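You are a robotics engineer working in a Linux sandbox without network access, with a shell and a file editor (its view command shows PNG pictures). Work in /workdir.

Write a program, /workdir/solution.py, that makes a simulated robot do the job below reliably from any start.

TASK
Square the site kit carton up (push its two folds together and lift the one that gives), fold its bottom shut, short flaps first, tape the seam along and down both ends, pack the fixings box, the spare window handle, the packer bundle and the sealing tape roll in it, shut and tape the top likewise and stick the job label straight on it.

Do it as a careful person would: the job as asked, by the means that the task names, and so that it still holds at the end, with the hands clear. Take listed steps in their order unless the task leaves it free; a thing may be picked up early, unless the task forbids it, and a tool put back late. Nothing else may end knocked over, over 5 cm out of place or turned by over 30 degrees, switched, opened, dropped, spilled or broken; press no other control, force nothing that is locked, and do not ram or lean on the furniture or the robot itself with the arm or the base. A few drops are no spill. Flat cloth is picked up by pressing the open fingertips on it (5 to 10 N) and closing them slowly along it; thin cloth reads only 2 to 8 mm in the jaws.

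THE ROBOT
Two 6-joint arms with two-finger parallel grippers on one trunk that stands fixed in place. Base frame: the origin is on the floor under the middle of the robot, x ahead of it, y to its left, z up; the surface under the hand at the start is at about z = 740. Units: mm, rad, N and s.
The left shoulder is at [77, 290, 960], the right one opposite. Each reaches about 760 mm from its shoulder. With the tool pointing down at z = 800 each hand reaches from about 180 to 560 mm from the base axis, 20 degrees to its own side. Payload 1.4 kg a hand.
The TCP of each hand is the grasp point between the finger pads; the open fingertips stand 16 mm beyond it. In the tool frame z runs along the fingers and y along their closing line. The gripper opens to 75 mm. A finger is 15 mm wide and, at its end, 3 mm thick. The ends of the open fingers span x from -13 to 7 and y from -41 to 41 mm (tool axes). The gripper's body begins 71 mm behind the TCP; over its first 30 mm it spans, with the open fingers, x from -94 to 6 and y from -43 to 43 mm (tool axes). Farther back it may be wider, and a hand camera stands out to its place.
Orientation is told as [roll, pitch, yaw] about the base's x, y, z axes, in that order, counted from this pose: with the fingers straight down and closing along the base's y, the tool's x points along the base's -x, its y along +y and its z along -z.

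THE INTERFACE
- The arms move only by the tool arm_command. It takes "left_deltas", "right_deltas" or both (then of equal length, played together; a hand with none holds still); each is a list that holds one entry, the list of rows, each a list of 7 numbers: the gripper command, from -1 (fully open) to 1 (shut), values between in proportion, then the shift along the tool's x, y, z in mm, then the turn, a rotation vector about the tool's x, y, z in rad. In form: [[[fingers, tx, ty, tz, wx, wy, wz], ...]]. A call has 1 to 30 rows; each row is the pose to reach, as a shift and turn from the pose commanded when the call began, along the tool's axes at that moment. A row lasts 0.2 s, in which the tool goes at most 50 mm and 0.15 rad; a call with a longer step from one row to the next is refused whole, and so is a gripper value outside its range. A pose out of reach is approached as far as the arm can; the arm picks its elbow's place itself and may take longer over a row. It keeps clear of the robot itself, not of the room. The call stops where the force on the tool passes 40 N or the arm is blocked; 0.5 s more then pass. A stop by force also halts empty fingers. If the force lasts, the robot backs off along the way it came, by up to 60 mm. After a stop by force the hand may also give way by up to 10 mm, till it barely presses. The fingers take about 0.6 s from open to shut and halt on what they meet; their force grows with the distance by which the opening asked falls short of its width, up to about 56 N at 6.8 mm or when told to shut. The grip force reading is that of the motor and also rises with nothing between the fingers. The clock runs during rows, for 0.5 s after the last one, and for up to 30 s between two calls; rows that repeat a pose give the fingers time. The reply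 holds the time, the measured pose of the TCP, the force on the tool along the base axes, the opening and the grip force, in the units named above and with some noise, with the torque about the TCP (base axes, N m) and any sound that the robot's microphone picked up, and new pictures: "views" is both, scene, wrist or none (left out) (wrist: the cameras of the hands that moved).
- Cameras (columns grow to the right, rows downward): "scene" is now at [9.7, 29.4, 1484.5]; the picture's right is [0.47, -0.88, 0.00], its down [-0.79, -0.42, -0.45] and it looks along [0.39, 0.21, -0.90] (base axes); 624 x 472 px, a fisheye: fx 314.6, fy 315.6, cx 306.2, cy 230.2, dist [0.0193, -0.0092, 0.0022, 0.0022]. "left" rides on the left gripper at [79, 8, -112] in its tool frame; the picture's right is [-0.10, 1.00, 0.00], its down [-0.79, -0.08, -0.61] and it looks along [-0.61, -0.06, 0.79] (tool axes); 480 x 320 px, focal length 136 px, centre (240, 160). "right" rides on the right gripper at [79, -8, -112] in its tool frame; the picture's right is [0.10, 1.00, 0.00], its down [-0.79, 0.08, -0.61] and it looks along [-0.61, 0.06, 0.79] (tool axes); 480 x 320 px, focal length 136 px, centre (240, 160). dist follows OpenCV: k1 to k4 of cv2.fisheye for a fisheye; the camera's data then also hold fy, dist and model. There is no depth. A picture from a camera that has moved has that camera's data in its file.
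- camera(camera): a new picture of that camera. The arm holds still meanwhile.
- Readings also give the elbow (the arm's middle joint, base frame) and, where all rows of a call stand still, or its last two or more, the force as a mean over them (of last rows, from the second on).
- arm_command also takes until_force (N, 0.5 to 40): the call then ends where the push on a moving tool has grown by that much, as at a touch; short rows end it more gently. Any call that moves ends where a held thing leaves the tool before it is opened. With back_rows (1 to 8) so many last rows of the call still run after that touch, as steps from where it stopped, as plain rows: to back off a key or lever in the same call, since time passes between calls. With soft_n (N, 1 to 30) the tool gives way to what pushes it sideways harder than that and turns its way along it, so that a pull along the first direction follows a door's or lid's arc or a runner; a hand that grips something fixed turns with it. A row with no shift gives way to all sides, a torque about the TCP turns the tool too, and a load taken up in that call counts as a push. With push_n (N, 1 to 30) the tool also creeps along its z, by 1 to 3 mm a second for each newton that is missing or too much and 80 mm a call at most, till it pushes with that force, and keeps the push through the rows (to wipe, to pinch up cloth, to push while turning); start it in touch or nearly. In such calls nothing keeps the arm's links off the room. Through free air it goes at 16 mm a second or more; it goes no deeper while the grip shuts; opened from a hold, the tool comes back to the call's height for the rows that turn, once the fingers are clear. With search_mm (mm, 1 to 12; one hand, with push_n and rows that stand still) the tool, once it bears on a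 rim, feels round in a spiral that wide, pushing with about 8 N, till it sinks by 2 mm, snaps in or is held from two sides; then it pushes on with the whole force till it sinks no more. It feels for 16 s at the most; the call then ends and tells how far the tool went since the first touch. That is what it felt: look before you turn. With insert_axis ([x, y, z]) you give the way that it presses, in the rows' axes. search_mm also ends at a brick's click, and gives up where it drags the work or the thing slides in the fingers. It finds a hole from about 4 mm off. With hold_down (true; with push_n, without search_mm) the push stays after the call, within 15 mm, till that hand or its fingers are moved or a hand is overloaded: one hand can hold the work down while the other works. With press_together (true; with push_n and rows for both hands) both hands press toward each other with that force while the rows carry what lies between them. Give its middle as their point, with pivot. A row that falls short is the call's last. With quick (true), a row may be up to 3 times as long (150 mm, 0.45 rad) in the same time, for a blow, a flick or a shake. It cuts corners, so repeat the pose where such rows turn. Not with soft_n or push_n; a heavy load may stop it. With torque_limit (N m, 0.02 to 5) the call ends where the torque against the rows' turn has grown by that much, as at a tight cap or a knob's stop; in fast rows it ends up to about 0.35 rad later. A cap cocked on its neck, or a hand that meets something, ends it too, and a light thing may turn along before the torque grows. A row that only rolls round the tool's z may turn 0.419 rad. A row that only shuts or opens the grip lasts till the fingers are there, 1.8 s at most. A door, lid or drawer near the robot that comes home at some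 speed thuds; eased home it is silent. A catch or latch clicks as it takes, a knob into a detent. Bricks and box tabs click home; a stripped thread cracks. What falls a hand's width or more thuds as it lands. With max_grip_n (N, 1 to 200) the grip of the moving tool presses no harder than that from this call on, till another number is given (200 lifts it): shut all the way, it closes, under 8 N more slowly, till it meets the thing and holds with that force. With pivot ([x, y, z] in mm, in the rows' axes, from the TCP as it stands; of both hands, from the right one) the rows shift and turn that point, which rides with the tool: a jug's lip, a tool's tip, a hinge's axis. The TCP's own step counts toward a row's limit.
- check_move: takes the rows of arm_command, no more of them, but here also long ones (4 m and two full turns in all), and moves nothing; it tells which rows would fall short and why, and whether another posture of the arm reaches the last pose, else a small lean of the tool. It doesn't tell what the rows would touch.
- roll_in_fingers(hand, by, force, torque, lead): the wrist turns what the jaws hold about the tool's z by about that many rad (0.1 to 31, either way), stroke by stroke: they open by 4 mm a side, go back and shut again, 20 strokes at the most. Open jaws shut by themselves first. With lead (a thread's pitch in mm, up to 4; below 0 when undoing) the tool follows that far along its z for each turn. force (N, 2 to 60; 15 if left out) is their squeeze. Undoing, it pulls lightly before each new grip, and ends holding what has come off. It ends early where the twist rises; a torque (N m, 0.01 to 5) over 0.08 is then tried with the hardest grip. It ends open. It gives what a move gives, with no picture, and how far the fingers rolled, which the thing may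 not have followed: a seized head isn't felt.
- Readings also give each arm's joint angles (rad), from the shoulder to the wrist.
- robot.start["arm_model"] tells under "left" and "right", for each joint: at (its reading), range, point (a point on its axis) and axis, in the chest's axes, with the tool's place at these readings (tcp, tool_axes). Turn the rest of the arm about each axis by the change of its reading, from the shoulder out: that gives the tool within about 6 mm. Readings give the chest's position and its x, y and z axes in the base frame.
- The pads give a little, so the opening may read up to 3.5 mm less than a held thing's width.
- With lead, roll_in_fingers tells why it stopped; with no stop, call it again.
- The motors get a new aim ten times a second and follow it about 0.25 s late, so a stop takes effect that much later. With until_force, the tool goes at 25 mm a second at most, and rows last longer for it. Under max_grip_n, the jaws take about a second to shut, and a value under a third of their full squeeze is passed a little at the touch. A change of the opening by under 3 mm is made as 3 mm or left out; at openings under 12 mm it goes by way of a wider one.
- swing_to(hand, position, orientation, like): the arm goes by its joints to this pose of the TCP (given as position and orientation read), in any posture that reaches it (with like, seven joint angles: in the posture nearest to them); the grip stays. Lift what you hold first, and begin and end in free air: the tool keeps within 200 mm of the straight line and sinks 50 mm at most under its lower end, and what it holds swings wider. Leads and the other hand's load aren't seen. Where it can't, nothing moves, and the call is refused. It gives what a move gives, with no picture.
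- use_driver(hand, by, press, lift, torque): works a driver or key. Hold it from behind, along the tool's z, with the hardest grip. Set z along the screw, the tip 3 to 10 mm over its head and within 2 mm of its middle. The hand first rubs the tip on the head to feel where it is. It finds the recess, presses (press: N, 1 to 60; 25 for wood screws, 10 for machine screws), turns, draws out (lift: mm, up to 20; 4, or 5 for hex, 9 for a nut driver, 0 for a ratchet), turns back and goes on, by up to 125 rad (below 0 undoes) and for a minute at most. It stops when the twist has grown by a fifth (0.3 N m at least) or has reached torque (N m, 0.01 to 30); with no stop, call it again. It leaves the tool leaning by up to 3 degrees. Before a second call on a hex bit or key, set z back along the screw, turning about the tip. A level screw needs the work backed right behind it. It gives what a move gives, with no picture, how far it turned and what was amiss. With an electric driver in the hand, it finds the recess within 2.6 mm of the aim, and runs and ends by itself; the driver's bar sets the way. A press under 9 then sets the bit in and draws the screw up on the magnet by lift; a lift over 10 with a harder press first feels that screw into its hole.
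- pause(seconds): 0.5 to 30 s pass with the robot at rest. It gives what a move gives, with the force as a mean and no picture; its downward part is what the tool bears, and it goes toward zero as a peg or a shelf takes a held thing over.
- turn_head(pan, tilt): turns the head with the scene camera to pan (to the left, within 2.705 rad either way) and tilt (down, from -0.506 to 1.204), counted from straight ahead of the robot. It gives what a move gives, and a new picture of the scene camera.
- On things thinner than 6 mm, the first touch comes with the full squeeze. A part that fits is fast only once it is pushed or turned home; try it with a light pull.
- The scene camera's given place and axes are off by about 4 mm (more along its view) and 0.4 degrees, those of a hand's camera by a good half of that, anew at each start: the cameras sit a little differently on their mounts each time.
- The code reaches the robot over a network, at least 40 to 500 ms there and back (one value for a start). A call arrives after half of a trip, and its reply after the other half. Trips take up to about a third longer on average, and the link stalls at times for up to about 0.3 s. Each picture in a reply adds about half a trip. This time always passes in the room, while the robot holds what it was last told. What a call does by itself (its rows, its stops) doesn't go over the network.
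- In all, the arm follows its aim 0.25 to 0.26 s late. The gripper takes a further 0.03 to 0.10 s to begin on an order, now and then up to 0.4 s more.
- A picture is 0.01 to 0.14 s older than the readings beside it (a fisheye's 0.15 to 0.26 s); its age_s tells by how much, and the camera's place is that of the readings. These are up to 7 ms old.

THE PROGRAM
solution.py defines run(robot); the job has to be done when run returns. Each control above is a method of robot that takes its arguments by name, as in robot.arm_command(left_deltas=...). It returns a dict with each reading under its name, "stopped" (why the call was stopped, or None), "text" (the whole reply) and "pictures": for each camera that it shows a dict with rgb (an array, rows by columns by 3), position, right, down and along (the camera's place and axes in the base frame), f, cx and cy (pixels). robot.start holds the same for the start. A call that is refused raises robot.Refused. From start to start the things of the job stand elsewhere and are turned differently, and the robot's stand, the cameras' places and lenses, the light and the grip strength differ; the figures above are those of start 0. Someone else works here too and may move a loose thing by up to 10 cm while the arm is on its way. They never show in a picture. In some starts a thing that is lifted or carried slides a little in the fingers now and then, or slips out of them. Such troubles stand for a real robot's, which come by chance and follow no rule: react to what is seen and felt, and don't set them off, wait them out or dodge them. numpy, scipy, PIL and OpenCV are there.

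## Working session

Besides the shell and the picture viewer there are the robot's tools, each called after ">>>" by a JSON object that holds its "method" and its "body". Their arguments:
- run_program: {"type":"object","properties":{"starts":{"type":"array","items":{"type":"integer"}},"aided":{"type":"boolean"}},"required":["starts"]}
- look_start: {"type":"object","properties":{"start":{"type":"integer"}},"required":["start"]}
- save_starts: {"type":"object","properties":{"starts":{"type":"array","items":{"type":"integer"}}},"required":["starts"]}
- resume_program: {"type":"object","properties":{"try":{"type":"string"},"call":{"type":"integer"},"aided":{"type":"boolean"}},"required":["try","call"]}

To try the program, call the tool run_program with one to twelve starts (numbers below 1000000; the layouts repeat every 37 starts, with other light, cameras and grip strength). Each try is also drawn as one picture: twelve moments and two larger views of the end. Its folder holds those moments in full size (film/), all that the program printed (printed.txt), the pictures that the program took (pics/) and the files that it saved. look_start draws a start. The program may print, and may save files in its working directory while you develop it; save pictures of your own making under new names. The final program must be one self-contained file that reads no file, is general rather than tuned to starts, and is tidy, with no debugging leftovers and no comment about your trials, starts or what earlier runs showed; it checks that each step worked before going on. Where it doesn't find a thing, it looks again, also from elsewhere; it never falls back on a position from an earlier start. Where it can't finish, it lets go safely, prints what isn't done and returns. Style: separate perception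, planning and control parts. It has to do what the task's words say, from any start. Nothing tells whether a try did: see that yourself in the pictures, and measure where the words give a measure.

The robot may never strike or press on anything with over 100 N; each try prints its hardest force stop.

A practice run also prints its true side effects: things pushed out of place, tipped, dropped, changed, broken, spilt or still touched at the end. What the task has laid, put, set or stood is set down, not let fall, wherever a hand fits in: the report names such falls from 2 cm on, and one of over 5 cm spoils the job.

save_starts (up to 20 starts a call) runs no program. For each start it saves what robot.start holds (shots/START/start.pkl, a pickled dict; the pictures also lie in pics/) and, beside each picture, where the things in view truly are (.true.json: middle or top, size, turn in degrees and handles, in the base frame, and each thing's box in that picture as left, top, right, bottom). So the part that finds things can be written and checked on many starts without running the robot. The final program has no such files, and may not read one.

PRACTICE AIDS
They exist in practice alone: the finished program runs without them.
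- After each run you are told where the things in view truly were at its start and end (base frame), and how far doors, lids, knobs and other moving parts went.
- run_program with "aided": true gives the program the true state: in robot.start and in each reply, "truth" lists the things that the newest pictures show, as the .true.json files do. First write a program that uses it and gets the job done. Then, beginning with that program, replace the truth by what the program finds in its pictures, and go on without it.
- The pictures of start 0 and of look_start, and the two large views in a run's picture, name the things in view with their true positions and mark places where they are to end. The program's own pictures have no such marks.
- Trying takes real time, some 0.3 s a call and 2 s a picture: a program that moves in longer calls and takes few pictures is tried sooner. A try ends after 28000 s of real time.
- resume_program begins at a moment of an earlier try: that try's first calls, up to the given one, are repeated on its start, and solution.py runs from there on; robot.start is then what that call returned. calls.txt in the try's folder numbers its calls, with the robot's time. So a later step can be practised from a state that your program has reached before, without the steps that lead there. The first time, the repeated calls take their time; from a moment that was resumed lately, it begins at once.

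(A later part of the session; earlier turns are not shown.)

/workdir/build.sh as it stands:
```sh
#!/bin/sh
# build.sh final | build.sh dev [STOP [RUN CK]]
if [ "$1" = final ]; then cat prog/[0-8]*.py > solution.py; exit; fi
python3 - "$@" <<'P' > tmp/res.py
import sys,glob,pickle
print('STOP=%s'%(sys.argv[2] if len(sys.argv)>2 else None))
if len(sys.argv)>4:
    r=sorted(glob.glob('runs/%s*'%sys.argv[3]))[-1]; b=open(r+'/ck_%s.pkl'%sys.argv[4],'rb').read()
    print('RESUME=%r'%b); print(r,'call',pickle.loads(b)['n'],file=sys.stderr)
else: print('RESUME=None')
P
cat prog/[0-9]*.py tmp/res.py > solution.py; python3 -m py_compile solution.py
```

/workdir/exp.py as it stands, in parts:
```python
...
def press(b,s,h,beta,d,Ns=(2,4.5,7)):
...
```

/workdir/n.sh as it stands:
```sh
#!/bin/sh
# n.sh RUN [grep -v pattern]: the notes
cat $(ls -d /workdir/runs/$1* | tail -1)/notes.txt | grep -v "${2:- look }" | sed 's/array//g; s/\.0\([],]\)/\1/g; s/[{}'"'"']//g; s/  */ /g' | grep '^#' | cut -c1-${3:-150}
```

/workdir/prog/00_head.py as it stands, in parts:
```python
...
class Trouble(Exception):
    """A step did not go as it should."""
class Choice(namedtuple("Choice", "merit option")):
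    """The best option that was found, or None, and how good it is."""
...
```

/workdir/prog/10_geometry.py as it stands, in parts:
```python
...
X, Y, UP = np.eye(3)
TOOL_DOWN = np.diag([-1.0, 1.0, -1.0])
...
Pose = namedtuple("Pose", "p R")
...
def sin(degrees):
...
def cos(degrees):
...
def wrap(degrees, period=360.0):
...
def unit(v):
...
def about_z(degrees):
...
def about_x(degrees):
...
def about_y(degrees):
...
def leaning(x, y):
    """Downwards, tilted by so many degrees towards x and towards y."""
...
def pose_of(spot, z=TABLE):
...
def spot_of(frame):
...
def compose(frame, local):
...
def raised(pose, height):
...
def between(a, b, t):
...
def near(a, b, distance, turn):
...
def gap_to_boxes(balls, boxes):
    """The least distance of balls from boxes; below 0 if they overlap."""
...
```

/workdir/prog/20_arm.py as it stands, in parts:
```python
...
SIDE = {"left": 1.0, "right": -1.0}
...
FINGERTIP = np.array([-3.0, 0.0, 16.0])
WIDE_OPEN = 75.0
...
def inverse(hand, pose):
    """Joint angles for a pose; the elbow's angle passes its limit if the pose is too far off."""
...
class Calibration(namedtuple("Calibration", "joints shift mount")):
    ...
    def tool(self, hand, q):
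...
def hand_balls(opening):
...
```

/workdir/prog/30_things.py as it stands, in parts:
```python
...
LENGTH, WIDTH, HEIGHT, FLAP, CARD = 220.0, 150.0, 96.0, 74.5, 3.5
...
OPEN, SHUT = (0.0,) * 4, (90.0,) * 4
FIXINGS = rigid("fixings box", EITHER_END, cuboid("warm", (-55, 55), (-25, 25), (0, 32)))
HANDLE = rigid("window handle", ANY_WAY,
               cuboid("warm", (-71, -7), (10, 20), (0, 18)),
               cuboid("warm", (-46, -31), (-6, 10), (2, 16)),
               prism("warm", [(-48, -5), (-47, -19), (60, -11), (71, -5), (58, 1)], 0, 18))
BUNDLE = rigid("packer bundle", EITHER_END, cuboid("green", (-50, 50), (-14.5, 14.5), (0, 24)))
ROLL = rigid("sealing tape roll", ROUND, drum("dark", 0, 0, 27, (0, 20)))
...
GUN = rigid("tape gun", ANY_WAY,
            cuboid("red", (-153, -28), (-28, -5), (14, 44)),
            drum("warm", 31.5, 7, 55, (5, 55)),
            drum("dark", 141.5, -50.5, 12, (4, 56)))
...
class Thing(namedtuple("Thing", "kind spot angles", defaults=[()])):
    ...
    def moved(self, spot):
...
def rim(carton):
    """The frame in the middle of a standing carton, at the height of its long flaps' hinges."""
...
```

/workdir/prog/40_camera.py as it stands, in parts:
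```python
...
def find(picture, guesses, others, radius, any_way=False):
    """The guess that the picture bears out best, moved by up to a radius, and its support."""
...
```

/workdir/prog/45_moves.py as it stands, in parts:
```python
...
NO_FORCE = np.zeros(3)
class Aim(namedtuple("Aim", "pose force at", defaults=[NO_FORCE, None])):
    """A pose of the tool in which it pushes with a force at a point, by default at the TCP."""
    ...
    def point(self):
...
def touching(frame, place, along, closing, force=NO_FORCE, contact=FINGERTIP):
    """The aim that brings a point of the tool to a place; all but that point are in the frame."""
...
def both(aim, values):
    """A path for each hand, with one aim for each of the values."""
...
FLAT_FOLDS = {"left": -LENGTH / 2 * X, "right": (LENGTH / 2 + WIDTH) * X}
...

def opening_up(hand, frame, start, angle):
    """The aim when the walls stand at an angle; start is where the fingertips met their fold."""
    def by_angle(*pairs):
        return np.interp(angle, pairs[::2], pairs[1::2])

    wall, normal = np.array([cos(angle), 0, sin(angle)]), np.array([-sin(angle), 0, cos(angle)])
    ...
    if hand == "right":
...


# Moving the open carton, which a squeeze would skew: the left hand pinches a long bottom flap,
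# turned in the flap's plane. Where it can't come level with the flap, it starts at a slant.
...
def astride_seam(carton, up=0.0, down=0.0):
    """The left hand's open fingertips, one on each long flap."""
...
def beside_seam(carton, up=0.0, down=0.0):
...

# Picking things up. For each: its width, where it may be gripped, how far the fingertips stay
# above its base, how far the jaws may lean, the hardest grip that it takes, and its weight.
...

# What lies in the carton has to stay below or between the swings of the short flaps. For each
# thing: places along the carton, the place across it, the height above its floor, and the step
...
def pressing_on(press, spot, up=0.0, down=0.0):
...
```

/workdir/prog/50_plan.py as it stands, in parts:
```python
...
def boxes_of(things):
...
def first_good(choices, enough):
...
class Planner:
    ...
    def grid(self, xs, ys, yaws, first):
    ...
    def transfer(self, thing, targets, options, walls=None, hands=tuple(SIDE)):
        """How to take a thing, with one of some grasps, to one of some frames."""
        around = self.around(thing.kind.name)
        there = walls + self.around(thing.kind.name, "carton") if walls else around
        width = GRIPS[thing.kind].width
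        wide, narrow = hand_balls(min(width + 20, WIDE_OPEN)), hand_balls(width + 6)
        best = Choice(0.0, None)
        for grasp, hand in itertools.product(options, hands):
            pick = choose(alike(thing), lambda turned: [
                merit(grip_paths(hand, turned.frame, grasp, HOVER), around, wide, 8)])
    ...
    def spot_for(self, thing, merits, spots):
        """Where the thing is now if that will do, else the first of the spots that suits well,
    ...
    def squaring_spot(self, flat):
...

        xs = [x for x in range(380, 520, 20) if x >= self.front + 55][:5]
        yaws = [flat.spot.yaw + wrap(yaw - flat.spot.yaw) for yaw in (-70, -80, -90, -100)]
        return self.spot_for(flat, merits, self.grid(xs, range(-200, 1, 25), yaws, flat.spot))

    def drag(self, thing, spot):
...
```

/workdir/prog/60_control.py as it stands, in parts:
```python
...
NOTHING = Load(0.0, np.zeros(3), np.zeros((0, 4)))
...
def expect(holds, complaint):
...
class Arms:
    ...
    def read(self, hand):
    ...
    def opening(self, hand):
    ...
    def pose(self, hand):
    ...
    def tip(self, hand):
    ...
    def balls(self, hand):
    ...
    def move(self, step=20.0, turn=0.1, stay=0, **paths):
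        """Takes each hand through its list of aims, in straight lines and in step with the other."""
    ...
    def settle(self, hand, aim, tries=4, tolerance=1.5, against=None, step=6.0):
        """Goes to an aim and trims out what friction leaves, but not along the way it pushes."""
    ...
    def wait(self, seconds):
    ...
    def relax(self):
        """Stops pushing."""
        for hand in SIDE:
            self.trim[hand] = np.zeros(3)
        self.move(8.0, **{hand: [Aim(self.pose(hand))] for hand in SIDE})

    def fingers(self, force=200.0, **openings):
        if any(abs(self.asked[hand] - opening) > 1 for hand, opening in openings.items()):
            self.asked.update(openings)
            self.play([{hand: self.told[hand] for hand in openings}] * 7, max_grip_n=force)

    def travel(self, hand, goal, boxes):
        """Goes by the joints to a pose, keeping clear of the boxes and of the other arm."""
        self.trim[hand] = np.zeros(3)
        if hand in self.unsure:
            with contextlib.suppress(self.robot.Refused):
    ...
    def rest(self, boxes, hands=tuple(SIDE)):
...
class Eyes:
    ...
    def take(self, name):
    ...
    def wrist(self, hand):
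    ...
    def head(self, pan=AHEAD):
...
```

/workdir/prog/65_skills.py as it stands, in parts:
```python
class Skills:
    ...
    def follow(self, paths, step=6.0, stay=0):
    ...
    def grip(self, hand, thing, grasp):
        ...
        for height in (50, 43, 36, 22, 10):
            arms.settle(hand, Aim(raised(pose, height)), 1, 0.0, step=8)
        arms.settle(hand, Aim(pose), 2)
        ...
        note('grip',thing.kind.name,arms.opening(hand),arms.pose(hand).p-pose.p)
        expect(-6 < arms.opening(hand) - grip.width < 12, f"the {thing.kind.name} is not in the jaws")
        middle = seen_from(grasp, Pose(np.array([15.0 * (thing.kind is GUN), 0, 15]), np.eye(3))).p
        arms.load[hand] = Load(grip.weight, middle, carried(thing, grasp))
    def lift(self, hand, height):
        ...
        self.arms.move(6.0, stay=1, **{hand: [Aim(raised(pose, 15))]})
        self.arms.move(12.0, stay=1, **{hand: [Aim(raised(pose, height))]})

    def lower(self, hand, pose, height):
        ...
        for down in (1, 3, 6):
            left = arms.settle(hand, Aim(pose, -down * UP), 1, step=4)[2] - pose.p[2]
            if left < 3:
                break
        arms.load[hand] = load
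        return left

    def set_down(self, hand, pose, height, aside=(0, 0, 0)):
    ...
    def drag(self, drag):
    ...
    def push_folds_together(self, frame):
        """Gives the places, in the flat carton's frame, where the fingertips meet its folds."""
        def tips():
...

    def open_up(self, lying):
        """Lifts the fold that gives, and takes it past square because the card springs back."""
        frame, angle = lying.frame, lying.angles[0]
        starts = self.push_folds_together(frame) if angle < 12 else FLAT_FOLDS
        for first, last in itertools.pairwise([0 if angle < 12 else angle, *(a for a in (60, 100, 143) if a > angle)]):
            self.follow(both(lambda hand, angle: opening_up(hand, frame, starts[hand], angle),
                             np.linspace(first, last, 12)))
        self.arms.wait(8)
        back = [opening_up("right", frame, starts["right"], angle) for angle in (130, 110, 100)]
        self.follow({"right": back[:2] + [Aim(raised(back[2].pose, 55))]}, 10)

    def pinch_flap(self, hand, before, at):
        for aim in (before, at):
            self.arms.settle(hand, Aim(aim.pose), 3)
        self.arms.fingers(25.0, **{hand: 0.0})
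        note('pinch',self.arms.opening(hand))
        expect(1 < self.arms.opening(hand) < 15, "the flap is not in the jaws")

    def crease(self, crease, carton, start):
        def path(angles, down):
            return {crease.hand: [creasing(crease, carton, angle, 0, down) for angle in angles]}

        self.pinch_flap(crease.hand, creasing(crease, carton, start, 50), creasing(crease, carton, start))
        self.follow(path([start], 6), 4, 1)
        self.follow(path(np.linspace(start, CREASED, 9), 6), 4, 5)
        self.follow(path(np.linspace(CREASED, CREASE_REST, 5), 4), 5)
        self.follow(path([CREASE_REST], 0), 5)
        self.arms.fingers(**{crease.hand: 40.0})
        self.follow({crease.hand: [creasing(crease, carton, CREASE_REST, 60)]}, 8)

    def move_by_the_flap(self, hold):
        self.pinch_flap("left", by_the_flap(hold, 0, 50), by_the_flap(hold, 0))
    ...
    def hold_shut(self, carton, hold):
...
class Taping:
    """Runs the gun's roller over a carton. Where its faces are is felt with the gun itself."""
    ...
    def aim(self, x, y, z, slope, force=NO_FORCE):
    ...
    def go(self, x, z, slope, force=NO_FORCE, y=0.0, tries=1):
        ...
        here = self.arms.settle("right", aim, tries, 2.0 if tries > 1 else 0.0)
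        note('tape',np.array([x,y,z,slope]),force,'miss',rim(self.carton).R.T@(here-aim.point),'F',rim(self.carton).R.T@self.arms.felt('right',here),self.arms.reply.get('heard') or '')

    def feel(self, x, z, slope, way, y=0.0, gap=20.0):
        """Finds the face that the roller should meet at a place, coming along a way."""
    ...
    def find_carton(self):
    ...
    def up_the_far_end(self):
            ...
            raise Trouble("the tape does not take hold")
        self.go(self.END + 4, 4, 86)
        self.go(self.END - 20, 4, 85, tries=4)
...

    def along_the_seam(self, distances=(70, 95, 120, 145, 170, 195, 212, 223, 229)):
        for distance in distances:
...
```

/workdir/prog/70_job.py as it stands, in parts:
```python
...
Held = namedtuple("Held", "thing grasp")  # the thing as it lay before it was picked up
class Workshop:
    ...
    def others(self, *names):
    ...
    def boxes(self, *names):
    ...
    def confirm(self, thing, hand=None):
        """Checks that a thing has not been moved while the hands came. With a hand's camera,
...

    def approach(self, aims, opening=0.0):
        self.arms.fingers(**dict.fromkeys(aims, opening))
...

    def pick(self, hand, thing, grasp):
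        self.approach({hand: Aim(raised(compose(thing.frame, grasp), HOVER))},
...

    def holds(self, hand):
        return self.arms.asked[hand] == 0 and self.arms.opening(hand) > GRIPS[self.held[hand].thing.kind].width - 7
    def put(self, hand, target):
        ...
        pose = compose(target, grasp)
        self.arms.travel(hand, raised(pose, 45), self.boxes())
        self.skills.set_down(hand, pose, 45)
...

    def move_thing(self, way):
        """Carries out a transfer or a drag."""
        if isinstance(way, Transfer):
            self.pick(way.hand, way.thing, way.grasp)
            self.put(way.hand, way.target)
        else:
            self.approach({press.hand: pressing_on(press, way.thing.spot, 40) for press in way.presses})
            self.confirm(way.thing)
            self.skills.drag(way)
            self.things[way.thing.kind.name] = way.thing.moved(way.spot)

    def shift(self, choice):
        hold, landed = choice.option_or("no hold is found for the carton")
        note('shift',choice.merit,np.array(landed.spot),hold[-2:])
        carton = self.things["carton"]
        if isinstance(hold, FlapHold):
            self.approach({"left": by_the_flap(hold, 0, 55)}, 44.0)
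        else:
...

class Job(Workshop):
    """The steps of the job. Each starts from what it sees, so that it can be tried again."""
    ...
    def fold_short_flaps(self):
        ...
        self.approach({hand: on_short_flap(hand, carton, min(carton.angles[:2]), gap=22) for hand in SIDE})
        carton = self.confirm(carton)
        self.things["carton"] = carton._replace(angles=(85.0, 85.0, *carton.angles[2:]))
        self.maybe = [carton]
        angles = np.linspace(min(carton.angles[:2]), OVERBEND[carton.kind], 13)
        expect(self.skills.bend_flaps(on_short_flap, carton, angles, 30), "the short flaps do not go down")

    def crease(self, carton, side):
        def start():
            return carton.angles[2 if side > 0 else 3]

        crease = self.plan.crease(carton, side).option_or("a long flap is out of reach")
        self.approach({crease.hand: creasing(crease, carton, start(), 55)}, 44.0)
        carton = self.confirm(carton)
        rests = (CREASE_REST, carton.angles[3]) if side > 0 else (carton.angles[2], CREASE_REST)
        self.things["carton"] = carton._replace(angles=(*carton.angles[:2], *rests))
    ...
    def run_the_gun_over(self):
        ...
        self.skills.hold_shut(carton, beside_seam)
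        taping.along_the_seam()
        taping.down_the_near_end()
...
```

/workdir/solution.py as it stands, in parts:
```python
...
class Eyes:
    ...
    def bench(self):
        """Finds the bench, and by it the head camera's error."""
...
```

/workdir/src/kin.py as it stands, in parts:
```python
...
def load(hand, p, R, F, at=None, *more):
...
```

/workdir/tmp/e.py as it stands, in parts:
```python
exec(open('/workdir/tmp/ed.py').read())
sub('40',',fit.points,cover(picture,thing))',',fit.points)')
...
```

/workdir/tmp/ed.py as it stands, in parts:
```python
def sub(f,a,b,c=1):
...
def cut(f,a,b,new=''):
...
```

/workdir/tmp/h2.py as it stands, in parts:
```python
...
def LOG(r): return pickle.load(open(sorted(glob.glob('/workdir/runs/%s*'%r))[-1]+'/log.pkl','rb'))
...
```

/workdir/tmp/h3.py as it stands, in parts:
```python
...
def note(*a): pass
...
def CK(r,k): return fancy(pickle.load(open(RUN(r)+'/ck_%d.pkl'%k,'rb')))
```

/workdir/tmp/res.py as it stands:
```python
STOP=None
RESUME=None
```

View /workdir/tmp/m.png

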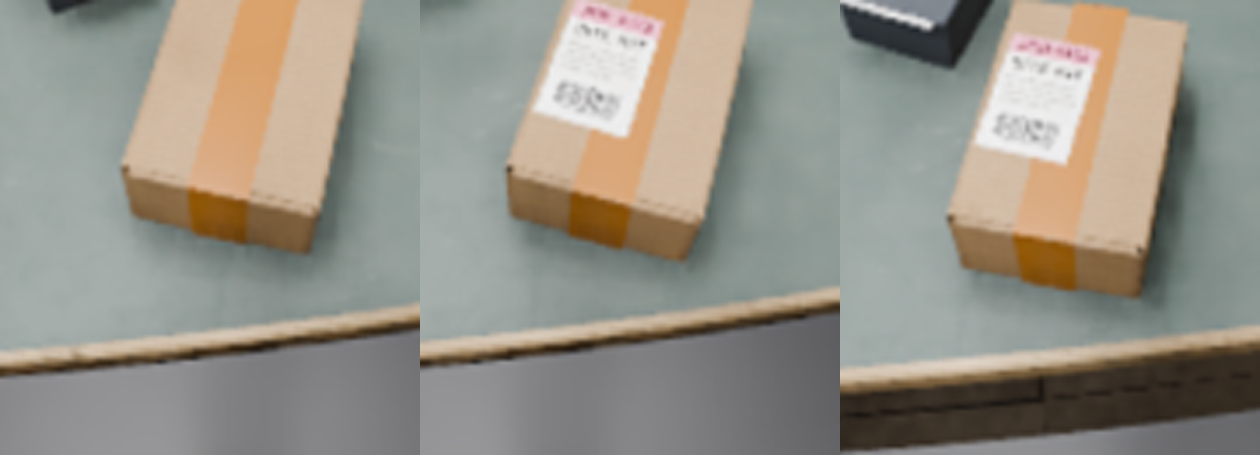

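```bash
cd /workdir && sed -n '/^def refine/,/^def slots_favour/p' prog/40_camera.py | head -150; grep -n "^def \|^class " prog/40_camera.py; cat tmp/ed.py
```

```text
def refine(pictures, thing, others, shift=12.0, turn=8.0):
    """The thing where the pictures show it, from a fair guess, and how well it fits there."""
    def changed(values):
        return Thing(thing.kind, Spot(*values[:3]), tuple(values[3:]))

    def scene(camera):
        return lambda values: (camera, changed(values).solids())

    fold = 2.5 if thing.kind is not LYING else 0.1 if thing.angles[0] < 5 else 8.0
    fit = fit_outlines([(p, scene(p.camera), solids_of(others)) for p in pictures],
                       [*thing.spot, *thing.angles],
                       [shift, shift, 1e-3 if thing.kind.yaws == ROUND else turn] + [fold] * len(thing.angles),
                       (9, 6, 4, 3, 3) if pictures[0].camera.distortion else (15, 9, 6, 4, 3))
    return changed(fit.values), fit


CELL = 4.0


def cast(solids, eye, z, origin, size):
    """Masks, by colour, of the shadows that solids throw from the eye onto a level grid."""
    masks = {}
    for colour, points in solids:
        shadow = eye[:2] + (points[:, :2] - eye[:2]) * (z - eye[2]) / (points[:, 2:] - eye[2])
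        hull = cv2.convexHull(np.round((shadow - origin)[:, ::-1] * 16 / CELL).astype(np.int32))
        for mask in masks.values():
            cv2.fillConvexPoly(mask, hull, 0.0, shift=4)
        cv2.fillConvexPoly(masks.setdefault(colour, np.zeros(size, np.float32)), hull, 1.0, shift=4)
    return masks


def search(picture, thing, others, radius, yaws):
    """The likeliest place of a thing within a radius: its colours, with the bench around them."""
    eye = picture.camera.pose.p
    points = np.vstack([solid.points for solid in thing.solids()])
    z, here = points[:, 2].mean(), np.array(thing.spot[:2])
    half = int((1.25 * np.linalg.norm(points[:, :2] - here, axis=1).max() + 30) / CELL)
    steps = np.arange(-half - int(radius / CELL), half + int(radius / CELL) + 1) * CELL
    grid = level_grid(here[0] + steps, here[1] + steps, z)
    taken = sum(cast(solids_of(others), eye, z, grid[0, 0, :2], grid.shape[:2]).values(),
                np.zeros(grid.shape[:2], np.float32))
    known = picture.shows(grid) & (cv2.dilate(taken, np.ones((3, 3))) == 0)
    pixels = picture.camera.project(grid)

    def seen(colour, otherwise):
        match = np.clip(sample(picture.colours[colour], pixels), 0, 1)
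        return np.where(known, match, otherwise).astype(np.float32)

    inside = {colour: seen(colour, 0.25) for colour, _ in thing.solids()}
    around = seen("bench", 0.6)
    off_bench = overhang(picture.bench, grid[half:-half, half:-half]) > 0
    best = (-1.0, None)
    for yaw in yaws:
        turned = thing.moved(thing.spot._replace(yaw=yaw))
        masks = cast(turned.solids(), eye, z, here - half * CELL, (2 * half + 1,) * 2)
        whole = sum(masks.values())
        ring = cv2.dilate(whole, np.ones((7, 7))) - cv2.dilate(whole, np.ones((3, 3)))
        score = cv2.matchTemplate(around, ring / ring.sum(), cv2.TM_CCORR)
        for colour, mask in masks.items():
            score += 1.5 * cv2.matchTemplate(inside[colour], mask / whole.sum(), cv2.TM_CCORR)
        score[off_bench] = 0
        cell = np.array(np.unravel_index(score.argmax(), score.shape))
        if score.max() > best[0]:
            best = score.max(), Spot(*(here + (cell - int(radius / CELL)) * CELL), yaw)
    return thing.moved(best[1]), best[0] / 2.5


def fit_bench(picture):
    """The bench by its front and left rim; its known size also sets the head camera right."""
    grid = level_grid(np.arange(100, 1100, CELL), np.arange(-900, 760, CELL), TABLE)
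    green = sample(picture.colours["bench"], picture.camera.project(grid)) > 0.5
    _, regions = cv2.connectedComponents(cv2.morphologyEx(green.astype(np.uint8), cv2.MORPH_OPEN,
                                                          np.ones((4, 4))), connectivity=4)
    ahead = regions[np.abs(grid[..., 1]) < 250]
    top = grid[regions == np.bincount(ahead[ahead > 0], minlength=2).argmax()]
    front, left = np.percentile(top[:, 0], 1) - 5, np.percentile(top[:, 1], 99) + 8
    camera = picture.camera

    def scene(values):
        eye = Pose(camera.pose.p + values[3] * UP, rotation([*values[4:], 0]) @ camera.pose.R)
        return camera.at(eye), Thing(BENCH, Spot(*values[:3])).solids()

    guess = [front + BENCH_DEPTH / 2, left - BENCH_WIDTH / 2, 0, 0, 0, 0]
    fit = fit_outlines([(picture, scene, [])], guess, [20, 20, 3, 7, 0.008, 0.008], (12, 8, 5, 3, 3))
    picture.camera = scene(fit.values)[0]
    return Thing(BENCH, Spot(*fit.values[:3])), fit


def fit_hand(hand, sightings, things):
    """A hand's calibration from its pictures of known things.

    A sighting is a picture, the joint readings and the camera's pose on the tool.
    """
    def scene(camera, q, on_tool, solids):
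        def seen(values):
            calibration = Calibration.of(values)
            eye = compose(compose(calibration.tool(hand, q), on_tool), calibration.mount)
            return camera.at(eye), solids
        return seen

    views = [(picture, scene(picture.camera, q, on_tool, thing.solids()),
              solids_of(other for other in things if other is not thing and other.kind is not BENCH))
             for picture, q, on_tool in sightings for thing in things if thing.kind is not LEAFLET]
    fit = fit_outlines(views, np.zeros(15), Calibration.SPREAD, (22, 16, 10, 6, 4, 3))
    return Calibration.of(fit.values), fit


def slots_favour(picture, flat):
5:class Camera:
33:def ramp(value, low, high):
37:def least(*values):
41:def sample(image, pixels):
47:def level_grid(xs, ys, z):
52:class Picture:
109:class Outline:
155:def outward(edges):
159:def within(polygon, points, margin):
164:def find_edges(picture, outline, solids, camera, reach):
190:def fit_outlines(views, guess, spread, reaches):
230:def solids_of(things):
234:def refine(pictures, thing, others, shift=12.0, turn=8.0):
253:def cast(solids, eye, z, origin, size):
265:def search(picture, thing, others, radius, yaws):
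301:def fit_bench(picture):
322:def fit_hand(hand, sightings, things):
341:def slots_favour(picture, flat):
353:def turned_round(flat):
357:def fits(fit):
361:def has_moved(picture, thing, others):
373:def cover(picture, thing):
383:def lid_evidence(picture, thing):
393:def find(picture, guesses, others, radius, any_way=False):
410:def tape_share(picture, carton):
421:def find_label(picture, frame):
def sub(f,a,b,c=1):
    import glob
    f=glob.glob('/workdir/prog/%s*'%f)[0]; s=open(f).read(); assert a in s,(f,a); assert c!=1 or s.count(a)==1,('many',a); open(f,'w').write(s.replace(a,b))
def cut(f,a,b,new=''):
    import glob
    f=glob.glob('/workdir/prog/%s*'%f)[0]; s=open(f).read(); i=s.index(a); j=s.index(b,i+1) if b else len(s); open(f,'w').write(s[:i]+new+s[j:])
```

```bash
cd /workdir && ./n.sh 077_start193 'look\|bend\|spread' | sed -n '/== 1 /,$p' | cut -c1-150 | head -50
```

```text
#124 == 1 make room cpu 3.23 clock 298.00
#125 find carton 0 [ 400. -274.4 -66.8] [2.] 1.00 0.88 154 0
#125 find fixings box 130 [364.2 287.7 -1.2] [] 0.7856242 0.52 48 0
#131 confirm carton None [-2.1 0. 0.7] [2.] 0.84 96
#132 follow left: [1, -2, 12], right: [3, -2, 6]
#133 follow left: [-4, 3, 5], right: [-5, 2, -0]
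#134 follow left: [-2, -17, 5], right: [6, -12, 1]
#135 follow left: [-3, -3, 4], right: [0, 0, 1]
#136 follow left: [-2, -3, 4], right: [-0, 0, 1]
#137 follow left: [-4, -5, 4], right: [-1, -2, 1]
#138 follow left: [-4, 4, -14], right: [-4, 1, -4]
#143 find carton 0 [ 381.4 -214. -68.2] [2.] 1.00 0.81 160 0
#143 find fixings box 130 [364.2 287.7 -1.2] [] 0.7856854 0.50 48 0
#148 confirm carton None [-1.9 -0.1 0.6] [2.] 0.71 100
#149 follow left: [0, -2, 11], right: [2, -1, 5]
#150 follow left: [-4, 2, 5], right: [-6, 2, 0]
#151 follow left: [-3, -9, 5], right: [2, -10, 1]
#152 follow left: [-2, -8, 4], right: [1, -7, 1]
#153 follow left: [-1, -2, 4], right: [-1, 0, 1]
#154 follow left: [-2, -4, 4], right: [-1, -2, 1]
#155 follow left: [-3, 2, -11], right: [-5, 1, -7]
#160 find carton 0 [ 381.3 -205.2 -69.1] [2.] 1.00 0.83 162 0
#160 find fixings box 130 [364.2 287.7 -1.1] [] 0.7840487 0.50 48 0
#164 confirm carton None [-0.4 0.1 0.2] [2.] 0.81 144
#165 follow left: [-6, 11, 1], right: [0, -4, -1]
#166 follow left: [-4, 12, 1], right: [-1, -5, -6]
#166 folds left: ([-112.5, 0. , 3.9]), right: ([254.6, -2.8, -4.2])
#167 follow left: [1, -4, 4], right: [-2, 5, 2]
#168 follow left: [-4, 4, -2], right: [28, -37, 12]
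#169 follow left: [-17, 12, -4], right: [73, -49, 78]
#171 follow left: [3, -2, -0], right: [38, -40, 66]
#173 follow right: [-2, 2, -8]
#176 find carton 0 [ 393. -199. -60.5] [89.9] 1.00 0.15 165 0
#176 find carton 130 [ 335.3 -156.2 -66.7] [87.9] 0.76893115 0.39 173 0
#176 find carton 130 [392.1 -81.9 -65.1] [2.] 0.7772358 0.34 167 0
#176 find carton 130 [337.1 -78.7 -66.6] [38.6] 0.8312001 0.71 184 0
#176 find carton 130 [334.2 -80.5 -66.9] [43.7] 0.82584107 0.68 185 0
#176 find carton 130 [ 335.3 -156.2 -66.7] [87.9] 0.76893115 0.39 173 0
#176 find fixings box 130 [364.2 287.7 -1.2] [] 0.78642994 0.50 48 0
#179 confirm carton None [2. 1.1 0.4] [40.] 0.72 185
#180 short left ["row 4 (row 4: the arm would meet the robots body; short by 8.0 mm and 0.017 rad)"]
#180 follow left: [-5, 14, 43], right: [9, -37, -19]
#181 short left ["row 4 (row 4: the arm would meet the robots body; short by 4.0 mm and 0.017 rad)"]
#181 follow left: [-4, 13, 43], right: [40, -118, -36]
#183 follow left: [9, -22, 81], right: [24, -124, 5]
#185 follow right: [79, -138, -33]
#186 short left [row 9 (row 9: joint 4 at its end (1 is at the shoulder); short by 6.0 mm and 0.017 rad)]
#188 short right [row 4 (row 4: joint 4 at its end (1 is at the shoulder); short by 11.0 mm and 0.035 rad)]
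#190 find carton 0 [337.3 -87.5 -70.9] [82.1] 1.00 0.23 176 0
#190 find carton 130 [ 304. -121.7 -71.6] [90.7] 0.74404794 0.40 176 0
```

```bash
cd /workdir && for r in runs/07[457]_start*; do grep -q " folds " $r/notes.txt 2>/dev/null && echo $(basename $r) $(grep -h -A2 " folds " $r/notes.txt | sed "s/array//g; s/\.0\([],]\)/\1/g; s/[{}'()]//g; s/  */ /g; s/follow//; s/left: //; s/right: //; s/#[0-9]* //" | head -7| tr '\n' '|'); done; sed -n '/^def fits/,$p' prog/40_camera.py
```

```text
075_start148 folds [-106.4, -6.9, 1.8], [260.8, -3.6, -1.5]| [1, -5, 3], [0, 5, 4]| [-2, 7, -3], [14, -40, 6]|
075_start157 folds [-105.8, -5.5, -1.6], [259.6, -3.4, -1.1]| [-1, -4, 3], [0, 5, 0]| [-0, 9, -2], [11, -10, 4]|
075_start171 folds [-106.5, -2.4, 2. ], [254.1, -3.2, -1.2]| [-1, -5, 3], [-0, 6, 0]| [1, 5, -2], [8, -14, 2]|
077_start185 folds [-108.4, -4.8, 1.4], [259.3, -1.5, -4.5]| [1, -5, 3], [1, 6, 6]| [-2, 7, -2], [16, -38, 7]|
077_start186 folds [-109.9, -5.1, -1. ], [254.7, -2.2, -0.6]| [0, -5, 2], [0, 4, 1]| [0, 7, -1], [-21, -44, -6]|--|folds [-110.6, -4. , -1.5], [255.7, -3.8, 0.8]| [1, -4, 2], [-0, 4, 1]| [-1, 6, -1], [-19, -46, -7]|
077_start187 folds [-108.5, -5.1, 1.7], [255.1, -3.2, -1.2]| [-3, -5, 3], [-1, 5, 1]| [4, 11, -2], [4, -27, 4]|
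077_start192 folds [-114.2, 0.1, 6. ], [245.8, -11.6, 11.6]| [15, -72, 57], [-51, 104, 13]| [-6, -14, -11], [-17, 28, -11]|--|folds [-105.6, -2.3, 5.7], [257.5, 0.9, 5. ]| [1, -4, 4], [0, 6, 3]| [-3, 5, -3], [19, -39, 9]|
077_start193 folds [-112.5, 0. , 3.9], [254.6, -2.8, -4.2]| [1, -4, 4], [-2, 5, 2]| [-4, 4, -2], [28, -37, 12]|
077_start196 folds [-109.6, -1.5, 1.7], [255.7, -0.7, -2.4]| [0, -6, 3], [3, 5, 6]| [-1, 5, -2], [9, -31, 3]|
077_start202 folds [-110.8, -4.3, -0.7], [255.9, -0.2, -1.4]| [-2, -5, 2], [2, 7, 5]| [1, 10, -2], [5, -42, 1]|
077_start207 folds [-104.8, -1.4, 3.8], [257.7, -0.6, -0.1]| [1, -3, 3], [0, 6, 5]| [-1, 3, -2], [16, -42, 9]|
077_start208 folds [-107.5, -4.3, 0.5], [251.8, 0.6, -1.3]| [-1, -6, 4], [2, 5, 1]| [2, 13, -3], [8, -39, 7]|
077_start211 folds [-109.5, -3.5, -1.1], [256.1, -2. , -1.8]| [0, -4, 3], [1, 5, 2]| [-1, 5, -2], [9, -10, 3]|
def fits(fit):
    return fit.points >= 12 and fit.support >= 0.5


def has_moved(picture, thing, others):
    """Whether the picture suits some other place clearly better. Arms may hide much of the thing."""
    found, fit = refine([picture], thing, others)
    note('confirm',thing.kind.name,np.array(found.spot)-thing.spot,np.array(found.angles),fit.support,fit.points)
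    if fit.support > 0.65 and fit.points > 25:
        return not near(found.spot, thing.spot, 11, 5)
    here, elsewhere = (search(picture, thing, others, radius, thing.spot.yaw + np.arange(-turn, turn + 1, 8))[1]
                       for radius, turn in ((8, 0), (110, 32)))
    note('scores',here,elsewhere)
    return elsewhere > here + 0.07


def cover(picture, thing):
    """How much more of the area within a thing's outline has its colours than has not."""
    steps, z = np.arange(-100, 100) * CELL, TABLE + 100
    grid = level_grid(thing.spot.x + steps, thing.spot.y + steps, z)
    masks = cast(thing.solids(), picture.camera.pose.p, z, grid[0, 0, :2], grid.shape[:2])
    known, pixels = picture.shows(grid), picture.camera.project(grid)
    return sum(np.sum(mask * known * (2 * np.clip(sample(picture.colours[colour], pixels), 0, 1) - 1))
               for colour, mask in masks.items())


def lid_evidence(picture, thing):
    """For a carton whose top should be one flat face: 1 if no part of that is dark, else -1."""
    if thing.kind is not ON_END and not (thing.angles[2:] and min(thing.angles) > 80):
        return 0
    walls = thing.boxes()[0]
    shares = level_grid(np.linspace(-0.85, 0.85, 15), np.linspace(-0.8, 0.8, 11), 1.0).reshape(-1, 3)
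    red = sample(picture.rgb, picture.camera.project(walls.centre + shares * walls.half @ walls.axes.T))[:, 0]
    return 1 if np.percentile(red, 8) > 0.8 * np.median(red) else -1


def find(picture, guesses, others, radius, any_way=False):
    """The guess that the picture bears out best, moved by up to a radius, and its support."""
    found = [Choice(0.0, None)]
    for thing in guesses:
        yaws = thing.kind.yaws if any_way else thing.spot.yaw + np.arange(-40, 41, 8)
        score = 1.0
        for reach in (radius, 40) if radius > 200 else (radius,) if radius else ():
            thing, score = search(picture, thing, others, reach, yaws)
        thing, fit = refine([picture], thing, others)
        note('find',thing.kind.name,radius,np.array(thing.spot),np.array(thing.angles),score,fit.support,fit.points,lid_evidence(picture,thing))
        if fits(fit) and score > 0.45:
            found.append(Choice(fit.support + 0.12 * lid_evidence(picture, thing), thing))
    enough = max(choice.merit for choice in found) - 0.15
    return max((choice for choice in found if choice.merit >= enough),
               key=lambda choice: cover(picture, choice.option) if choice.option else 0)


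def tape_share(picture, carton):
    """The share of the seam, and of the strip down the near end, that has the tape's deeper orange."""
    def share(places):
        rows = np.array([[point(rim(carton), x, y, z) for y in (-10, 10, -48, 48)] for x, z in places])
        rgb = sample(picture.rgb / picture.tint, picture.camera.project(rows))
        paleness = rgb[..., 2] / (rgb[..., 0] + 1e-3)
        return np.mean(paleness[:, :2].max(1) < 0.92 * paleness[:, 2:].mean(1))

    return share((x, CARD) for x in range(-100, 101, 10)), share((-TO_END, z) for z in range(-26, -13, 3))


def find_label(picture, frame):
    """Where a label lies that should lie in a level frame, and how well it fits there."""
    height = frame.p[2] - TABLE
    kind = rigid("label", EITHER_END, cuboid("white", (-LABEL_LENGTH / 2, LABEL_LENGTH / 2),
                                             (-LABEL_WIDTH / 2, LABEL_WIDTH / 2), (height, height + 0.5)))
    return refine([picture], Thing(kind, spot_of(frame)), [], 15.0, 12.0)
```

```bash
cd /workdir && cat > tmp/sq.py <<'E'
exec(open('/workdir/tmp/h3.py').read())
import re
for r in sys.argv[1:]:
    L=LOG(r); ns=[int(n.split()[0][1:]) for n in L['notes'] if ' folds ' in n]
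    cal=CK(r,1)['A']['calibration']
    for n0 in ns:
        print(r)
        for c in L['calls']:
            if n0+1<=c['n']<=n0+5 and c['name']=='arm_command':
                p=c['reply']; tips=[]
                for h in SIDE:
                    rd=Pose(np.array(p[h+'_position']),Rotation.from_euler('xyz',p[h+'_orientation']).as_matrix()@TOOL_DOWN)
                    tips.append(point(cal[h].tool(h,inverse(h,rd)),*FINGERTIP))
                u=unit(tips[1]-tips[0])
                print('  #%d D %.0f zr %.0f FR %.1f FL %.1f'%(c['n'],np.linalg.norm(tips[1]-tips[0]),tips[1][2]-740,np.array(p['right_force'])@u,np.array(p['left_force'])@u))
E
python3 tmp/sq.py 077_start193 077_start186 077_start185 077_start207 077_start211 077_start202; python3 -c "
import math
print([ (a,round(math.sqrt(220**2+150**2+2*220*150*math.cos(math.radians(a))))) for a in (0,20,30,40,50,60,80,100,143)])"
```

```text
077_start193
  #167 D 358 zr -2 FR 18.1 FL -17.1
  #168 D 364 zr 126 FR 13.7 FL -6.0
  #169 D 366 zr 216 FR 24.7 FL -3.8
  #170 D 287 zr 149 FR 9.1 FL 1.4
  #171 D 330 zr 146 FR 6.7 FL 1.4
077_start186
  #148 D 356 zr 0 FR 17.6 FL -16.4
  #149 D 363 zr 111 FR 16.3 FL -5.5
  #150 D 366 zr 178 FR 26.7 FL -3.4
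  #151 D 244 zr 97 FR 2.1 FL -0.6
  #152 D 275 zr 67 FR 2.3 FL 1.8
077_start186
  #180 D 359 zr 2 FR 17.7 FL -16.2
  #181 D 365 zr 111 FR 15.7 FL -6.0
  #182 D 286 zr 150 FR 9.2 FL -3.5
  #183 D 240 zr 97 FR 4.6 FL -0.7
  #184 D 287 zr 84 FR 4.6 FL 2.2
077_start185
  #126 D 358 zr 1 FR 17.5 FL -16.8
  #127 D 362 zr 124 FR 12.6 FL -7.2
  #128 D 226 zr 125 FR 3.0 FL -1.1
  #129 D 237 zr 95 FR 1.4 FL 0.1
  #130 D 284 zr 74 FR 1.6 FL 2.0
077_start207
  #170 D 353 zr 5 FR 16.6 FL -16.8
  #171 D 359 zr 130 FR 14.6 FL -3.6
  #172 D 220 zr 126 FR 2.2 FL 0.5
  #173 D 234 zr 101 FR 1.6 FL 1.4
  #174 D 273 zr 75 FR 0.6 FL 1.3
077_start211
  #151 D 357 zr -0 FR 16.7 FL -16.8
  #152 D 328 zr 118 FR 9.7 FL -4.9
  #153 D 228 zr 127 FR 1.9 FL 1.2
  #154 D 239 zr 96 FR 2.7 FL -0.0
  #155 D 284 zr 76 FR 2.0 FL 1.2
077_start202
  #146 D 355 zr 4 FR 17.2 FL -16.8
  #147 D 363 zr 120 FR 14.0 FL -6.2
  #148 D 231 zr 128 FR 2.6 FL -0.4
  #149 D 237 zr 97 FR 3.3 FL 0.6
  #150 D 277 zr 73 FR 2.6 FL 0.9
[(0, 370), (20, 365), (30, 358), (40, 349), (50, 337), (60, 322), (80, 287), (100, 244), (143, 135)]
```

```bash
cd /workdir
cat > tmp/e1.py <<'E'
exec(open('/workdir/tmp/ed.py').read())
# ---- squaring
cut('45','def opening_up(','# Moving the open carton','''def opening_up(hand, frame, start, angle, harder=0.0):
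    """The aim when the walls stand at an angle; start is where the fingertips met their fold.
    Against a harder push the left fingertips brace themselves on the bench."""
    def by_angle(*pairs):
        return np.interp(angle, pairs[::2], pairs[1::2])

    wall, normal = np.array([cos(angle), 0, sin(angle)]), np.array([-sin(angle), 0, cos(angle)])
    force = by_angle(0, 1, 55, 4) * normal - by_angle(0, 18, 10, 16, 30, 9, 60, 6, 105, 5, 145, 2) * wall
    if hand == "right":
        return touching(frame, start + WIDTH * (wall - X),
                        leaning(by_angle(30, -12, 100, 25), by_angle(30, 6, 100, 24)), -X,
                        force - harder * unit(LENGTH * X + WIDTH * wall),
                        FINGERTIP + by_angle(20, 0, 70, 20) * np.array([0, 0.42, -1]))
    return touching(frame, start + max(angle - 100, 0) * np.array([-4, 0, 2.5]),
                    leaning(by_angle(40, 35, 90, 50), 7), -X,
                    (harder / 3 - force[0], 0, -4 - harder) if angle <= 100 else NO_FORCE)


''')
cut('65','    def open_up(self','    def pinch_flap','''    def open_up(self, lying):
        """Lifts the fold that gives, and takes it past square because the card springs back.
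        Till its new creases give way the carton rises like a plank, and is pushed harder."""
        def through(first, last, harder=0.0):
            self.follow(both(lambda hand, angle: opening_up(hand, frame, starts[hand], angle, harder),
                             np.linspace(first, last, 2 + int(abs(last - first) / 5))), stay=2 * (last < 70))

        def flat():
            note('span',np.linalg.norm(self.arms.tip("right") - self.arms.tip("left")))
            return np.linalg.norm(self.arms.tip("right") - self.arms.tip("left")) > LENGTH + WIDTH - 22

        frame, angle = lying.frame, lying.angles[0]
        starts = FLAT_FOLDS
        if angle < 12:
            starts = self.push_folds_together(frame)
            through(0, 60)
            angle = 60
            for harder in (3, 7, 11, 15, 19):
                if not flat():
                    break
                through(68, 68, harder)
            if flat():
                through(60, 0)
                raise Trouble("the carton stays flat")
        through(angle, 100)
        through(100, 143)
        self.arms.wait(8)
        back = [opening_up("right", frame, starts["right"], angle) for angle in (130, 110, 100)]
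        self.follow({"right": back[:2] + [Aim(raised(back[2].pose, 55))]}, 10)

''')
sub('50','''        xs = [x for x in range(380, 520, 20) if x >= self.front + 55][:5]
        yaws = [flat.spot.yaw + wrap(yaw - flat.spot.yaw) for yaw in (-70, -80, -90, -100)]
        return self.spot_for(flat, merits, self.grid(xs, range(-200, 1, 25), yaws, flat.spot))
''','''        xs = [x for x in range(360, 520, 20) if x >= self.front + 55][:6]
        yaws = [flat.spot.yaw + wrap(yaw - flat.spot.yaw) for yaw in (-70, -80, -90, -100)]
        return self.spot_for(flat, merits, self.grid(xs, range(-200, 1, 25), yaws, flat.spot))
''')
# ---- grasps
cut('45','# Picking things up.','# What lies in the carton','''# Picking things up. For each: its width, where it may be gripped along it, the middle of its
# section there, how far the fingertips stay above its base, how far the jaws may lean, the hardest
# grip that it takes, and its weight.

Grip = namedtuple("Grip", "width xs y z above lean force weight")
GRIPS = {FIXINGS: Grip(50.0, (0, -18, 18, -36, 36), 0.0, 16.0, 7.0, 16.0, 20.0, 1.5),
         HANDLE: Grip(13.0, (18, 36, 52), -7.0, 9.0, 3.0, 24.0, 45.0, 1.5),
         BUNDLE: Grip(29.0, (0, -18, 18, -34, 34), 0.0, 12.0, 7.0, 18.0, 25.0, 0.6),
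         ROLL: Grip(54.0, (0,), 0.0, 10.0, 6.0, 0.0, 18.0, 0.4),
         GUN: Grip(23.0, (-62,), -16.5, 29.0, 10.0, 45.0, 200.0, 5.3)}
HOVER = 60.0


def lean_of(pose):
    """The sine of the angle between the jaws' closing line and the level."""
    return abs(pose.R[2, 1])


def jaws_for(kind, grasp):
    return min(GRIPS[kind].width + 22 + 30 * lean_of(grasp), WIDE_OPEN)


def above(pose, height):
    """Over a pose. Low down, leaning jaws back off so that what lies between them stays clear.
    High up, a tool that points straight down is pitched out to spare the wrist."""
    if height <= HOVER:
        way = UP - pose.R[2, 1] * pose.R[:, 1]
        return Pose(pose.p + height * way / way[2], pose.R)
    pitch = np.interp(height, (HOVER, 150), (0, 16)) if abs(pose.R[2, 0]) < 0.1 else 0
    return Pose(pose.p + height * UP, pose.R @ about_y(-pitch))


@functools.cache
def grasps(kind, loose=False):
    """Poses of the tool in a thing's frame, the most upright and central first. Loose ones
    reach farther, but the thing may shift as the jaws close."""
    grip, found = GRIPS[kind], []
    tilts = (0, -15, 15, -30, 30, -45, 45, -60, 60) if loose else (0, -9, 9, -18, 18, -28, 28, -40, 40)
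    leans = np.linspace(-grip.lean, grip.lean, 2 * math.ceil(grip.lean / 12) + 1) if loose else (0,)
    for tilt, lean in sorted(itertools.product(tilts, leans), key=lambda pair: abs(pair[0]) + 3 * abs(pair[1])):
        for x, turn in itertools.product(grip.xs, (0, 180)):
            R = about_x(lean) @ about_y(tilt) @ about_z(turn) @ TOOL_DOWN
            tips = np.array([(edge, side * (grip.width / 2 + 5), 16) for edge in (-13, 7) for side in (-1, 1)])
            z = grip.above - (tips @ R[2]).min()
            found.append(Pose(np.array([x, grip.y - (z - grip.z) * sin(lean) / cos(lean), z]), R))
    return found


''')
sub('50','''        wide, narrow = hand_balls(min(width + 20, WIDE_OPEN)), hand_balls(width + 6)
        best = Choice(0.0, None)
        for grasp, hand in itertools.product(options, hands):
''','''        best, narrow = Choice(0.0, None), hand_balls(GRIPS[thing.kind].width + 6)
        for grasp, hand in itertools.product(options, hands):
            wide = hand_balls(jaws_for(thing.kind, grasp) - 2)
''')
sub('50','''        width = GRIPS[thing.kind].width
        best, narrow''','''        best, narrow''')
sub('65','Aim(raised(pose, height)), 1, 0.0, step=8)','Aim(above(pose, height)), 1, 0.0, step=8)')
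sub('65','''        self.arms.move(12.0, stay=1, **{hand: [Aim(raised(pose, height))]})
''','''        self.arms.move(12.0, stay=1, **{hand: [Aim(above(pose, height))]})

    def slide(self, hand, thing, grasp, spot):
        """Moves a gripped thing along the bench, which bears half of its weight."""
        arms = self.arms
        arms.load[hand] = arms.load[hand]._replace(weight=arms.load[hand].weight / 2)
        path = [Aim(compose(pose_of(between(thing.spot, spot, share)), grasp)) for share in np.linspace(0, 1, 9)]
        self.follow({hand: path}, 8, 1)
        arms.settle(hand, path[-1], 3, 4.0, UP)
        arms.load[hand] = NOTHING
        arms.trim[hand] = np.zeros(3)
        arms.move(4.0, stay=1, **{hand: [Aim(arms.pose(hand))]})
        arms.fingers(**{hand: jaws_for(thing.kind, grasp)})
        arms.move(10.0, **{hand: [Aim(above(arms.pose(hand), HOVER))]})
''')
sub('65','''        expect(-6 < arms.opening(hand) - grip.width < 12, f"the {thing.kind.name} is not in the jaws")
''','''        expect(-6 < arms.opening(hand) - grip.width < 12 + 10 * lean_of(grasp),
               f"the {thing.kind.name} is not in the jaws")
''')
sub('65','''            left = arms.settle(hand, Aim(pose, -down * UP), 1, step=4)[2] - pose.p[2]
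            if left < 3:
                break
        arms.load[hand] = load
        return left
''','''            over = arms.settle(hand, Aim(pose, -down * UP), 1, step=4)[2] - pose.p[2]
            if over < 3:
                break
        arms.load[hand] = load
        return over
''')
cut('70','    def pick(self','    def holds(self','''    def take(self, hand, thing, grasp):
        self.approach({hand: Aim(above(compose(thing.frame, grasp), HOVER))}, jaws_for(thing.kind, grasp))
        thing = self.confirm(thing, hand)
        self.skills.grip(hand, thing, grasp)
        self.homes.setdefault(thing.kind.name, thing.spot)
        return thing

    def pick(self, hand, thing, grasp):
        self.held[hand] = Held(self.take(hand, thing, grasp), grasp)
        del self.things[thing.kind.name]
        self.skills.lift(hand, HOVER)
        expect(self.holds(hand), f"the {thing.kind.name} has slipped")

''')
sub('70','self.arms.travel(hand, raised(pose, 45), self.boxes())','self.arms.travel(hand, above(pose, 45), self.boxes())')
cut('70','    def move_thing(self','    def shift(self','''    def move_thing(self, way):
        """Carries out a drag or a transfer. The gun would swing in a leaning grip, so then it is slid."""
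        name = way.thing.kind.name
        if isinstance(way, Drag):
            self.approach({press.hand: pressing_on(press, way.thing.spot, 40) for press in way.presses})
            self.confirm(way.thing)
            self.skills.drag(way)
            self.things[name] = way.thing.moved(way.spot)
        elif way.thing.kind is GUN and lean_of(way.grasp) > 0.1:
            gun = self.take(way.hand, way.thing, way.grasp)
            self.things[name] = gun.moved(spot_of(way.target))
            self.skills.slide(way.hand, gun, way.grasp, spot_of(way.target))
        else:
            self.pick(way.hand, way.thing, way.grasp)
            self.put(way.hand, way.target)

''')
# ---- withdraw
cut('70','        for hand in SIDE:\n            if hand in self.held:','class Job','''        for hand in SIDE:
            if hand not in self.held and 1 < self.arms.opening(hand) and self.arms.asked[hand] == 0:
                self.arms.fingers(**{hand: min(self.arms.opening(hand) + 20, WIDE_OPEN)})
                self.arms.load[hand] = NOTHING
            if gap_to_boxes(self.arms.balls(hand), boxes_of(self.others())) < 12:
                self.arms.back_off(hand)
        for hand in sorted(SIDE, key=self.held.__contains__):
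            if hand in self.held:
                self.put(hand, self.held[hand].thing.frame)
            self.arms.rest(self.boxes(), [hand])


''')
sub('60','''    def fingers(self''','''    def back_off(self, hand):
        """Draws a hand back along its fingers and a little up, as far as it can go."""
        p, R = self.pose(hand)
        with contextlib.suppress(Trouble):
            self.move(8.0, **{hand: [Aim(Pose(p + up * UP - back * R[:, 2], R)) for up, back in ((15, 5), (20, 45))]})

    def fingers(self''')
# ---- taping
sub('65','''        note('tape',''','''        miss = (here - aim.point) @ rim(self.carton).R
        note('tape',''')
sub('65','''self.arms.reply.get('heard') or '')
''','''self.arms.reply.get('heard') or '')
        return miss
''')
cut('65','        self.go(self.END + 4, 4, 86)','    def along_the_seam','''
    def over_the_far_edge(self):
        """The roller has to bear close to the edge, and starts again farther in if it runs off."""
        def bears(x, press):
            ahead, _, up = self.go(x, 0, 85, press * np.array([-0.06, 0, -1]))
            return x + ahead < self.END - 13 and up > -8

        self.go(self.END + 4, 4, 86)
        for x in self.END - np.array([22, 27, 33]):
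            self.go(x, 4, 85, tries=4)
            if all(bears(x, press) for press in (2, 4, 5.5, self.PRESS)):
                return self.along_the_seam((36, 50))
            self.arms.trim["right"] = np.zeros(3)
            self.go(self.END + 6, 0, 85)
            self.go(self.END + 6, 14, 85)
        raise Trouble("the roller runs off the carton's edge")

''')
cut('70','        carton = self.confirm(carton)\n        expect(self.skills.hold_shut','        taping.along_the_seam()','''        carton = self.confirm(carton)
        expect(self.skills.hold_shut(carton, astride_seam) < 20, "the flaps do not stay down")
        carton = self.track(carton)
        taping = Taping(self.arms, carton)
        self.arms.travel("right", taping.aim(80, -140, 20, 85).pose, self.boxes())
        taping.find_carton()
        taping.up_the_far_end()
        taping.over_the_far_edge()
        self.skills.follow({"left": [astride_seam(carton, 0), astride_seam(carton, 35)]})
        self.arms.fingers(left=0.0)
        self.skills.follow({"left": [beside_seam(carton, 45)]}, 12)
        self.skills.hold_shut(carton, beside_seam)
        taping.carton = carton = self.track(carton, 8)
''')
sub('70','''    def approach(self''','''    def track(self, carton, leeway=0.0):
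        """Where the carton is that the hands hold shut, if it is seen to have slid by over a leeway."""
        picture, shut = self.eyes.head(), [carton._replace(angles=SHUT)]
        found = first_good((find(picture, shut, self.others("carton"), radius) for radius in (0, 50)), 0.7)
        if found.merit > 0.7 and not near(found.option.spot, carton.spot, leeway, leeway / 3):
            note('slid',np.array(found.option.spot)-carton.spot)
            self.things["carton"] = carton = carton.moved(found.option.spot)
        return carton

    def approach(self''')
E
python3 tmp/e1.py && ./build.sh dev && grep -n "def between" -A3 prog/10_geometry.py && OMP_NUM_THREADS=1 python3 tmp/g1.py | grep -v "lean 0\|to hand"
```

```text
106:def between(a, b, t):
107-    return Spot(*(np.array(a) + (np.array(b) - np.array(a)) * t))
108-
109-
8 [ 505. -678.   33.] d 586 rel 80 merit 1.64 tilt 23 lean -22 -> [ 414. -675.   28.]
11 [ 606. -593.   29.] d 604 rel 63 merit 0.89 tilt 19 lean 11 -> [ 462. -625.   36.]
15 [ 637. -615.   24.] d 636 rel 58 merit 2.14 tilt 37 lean -22 -> [ 441. -650.   32.]
22 [ 571. -720.   35.] d 664 rel 80 merit 1.15 tilt 34 lean 34 -> [ 383. -700.   24.]
33 [ 592. -678.   12.] d 626 rel 53 merit 2.71 tilt 46 lean -11 -> [ 439. -650.   32.]
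```

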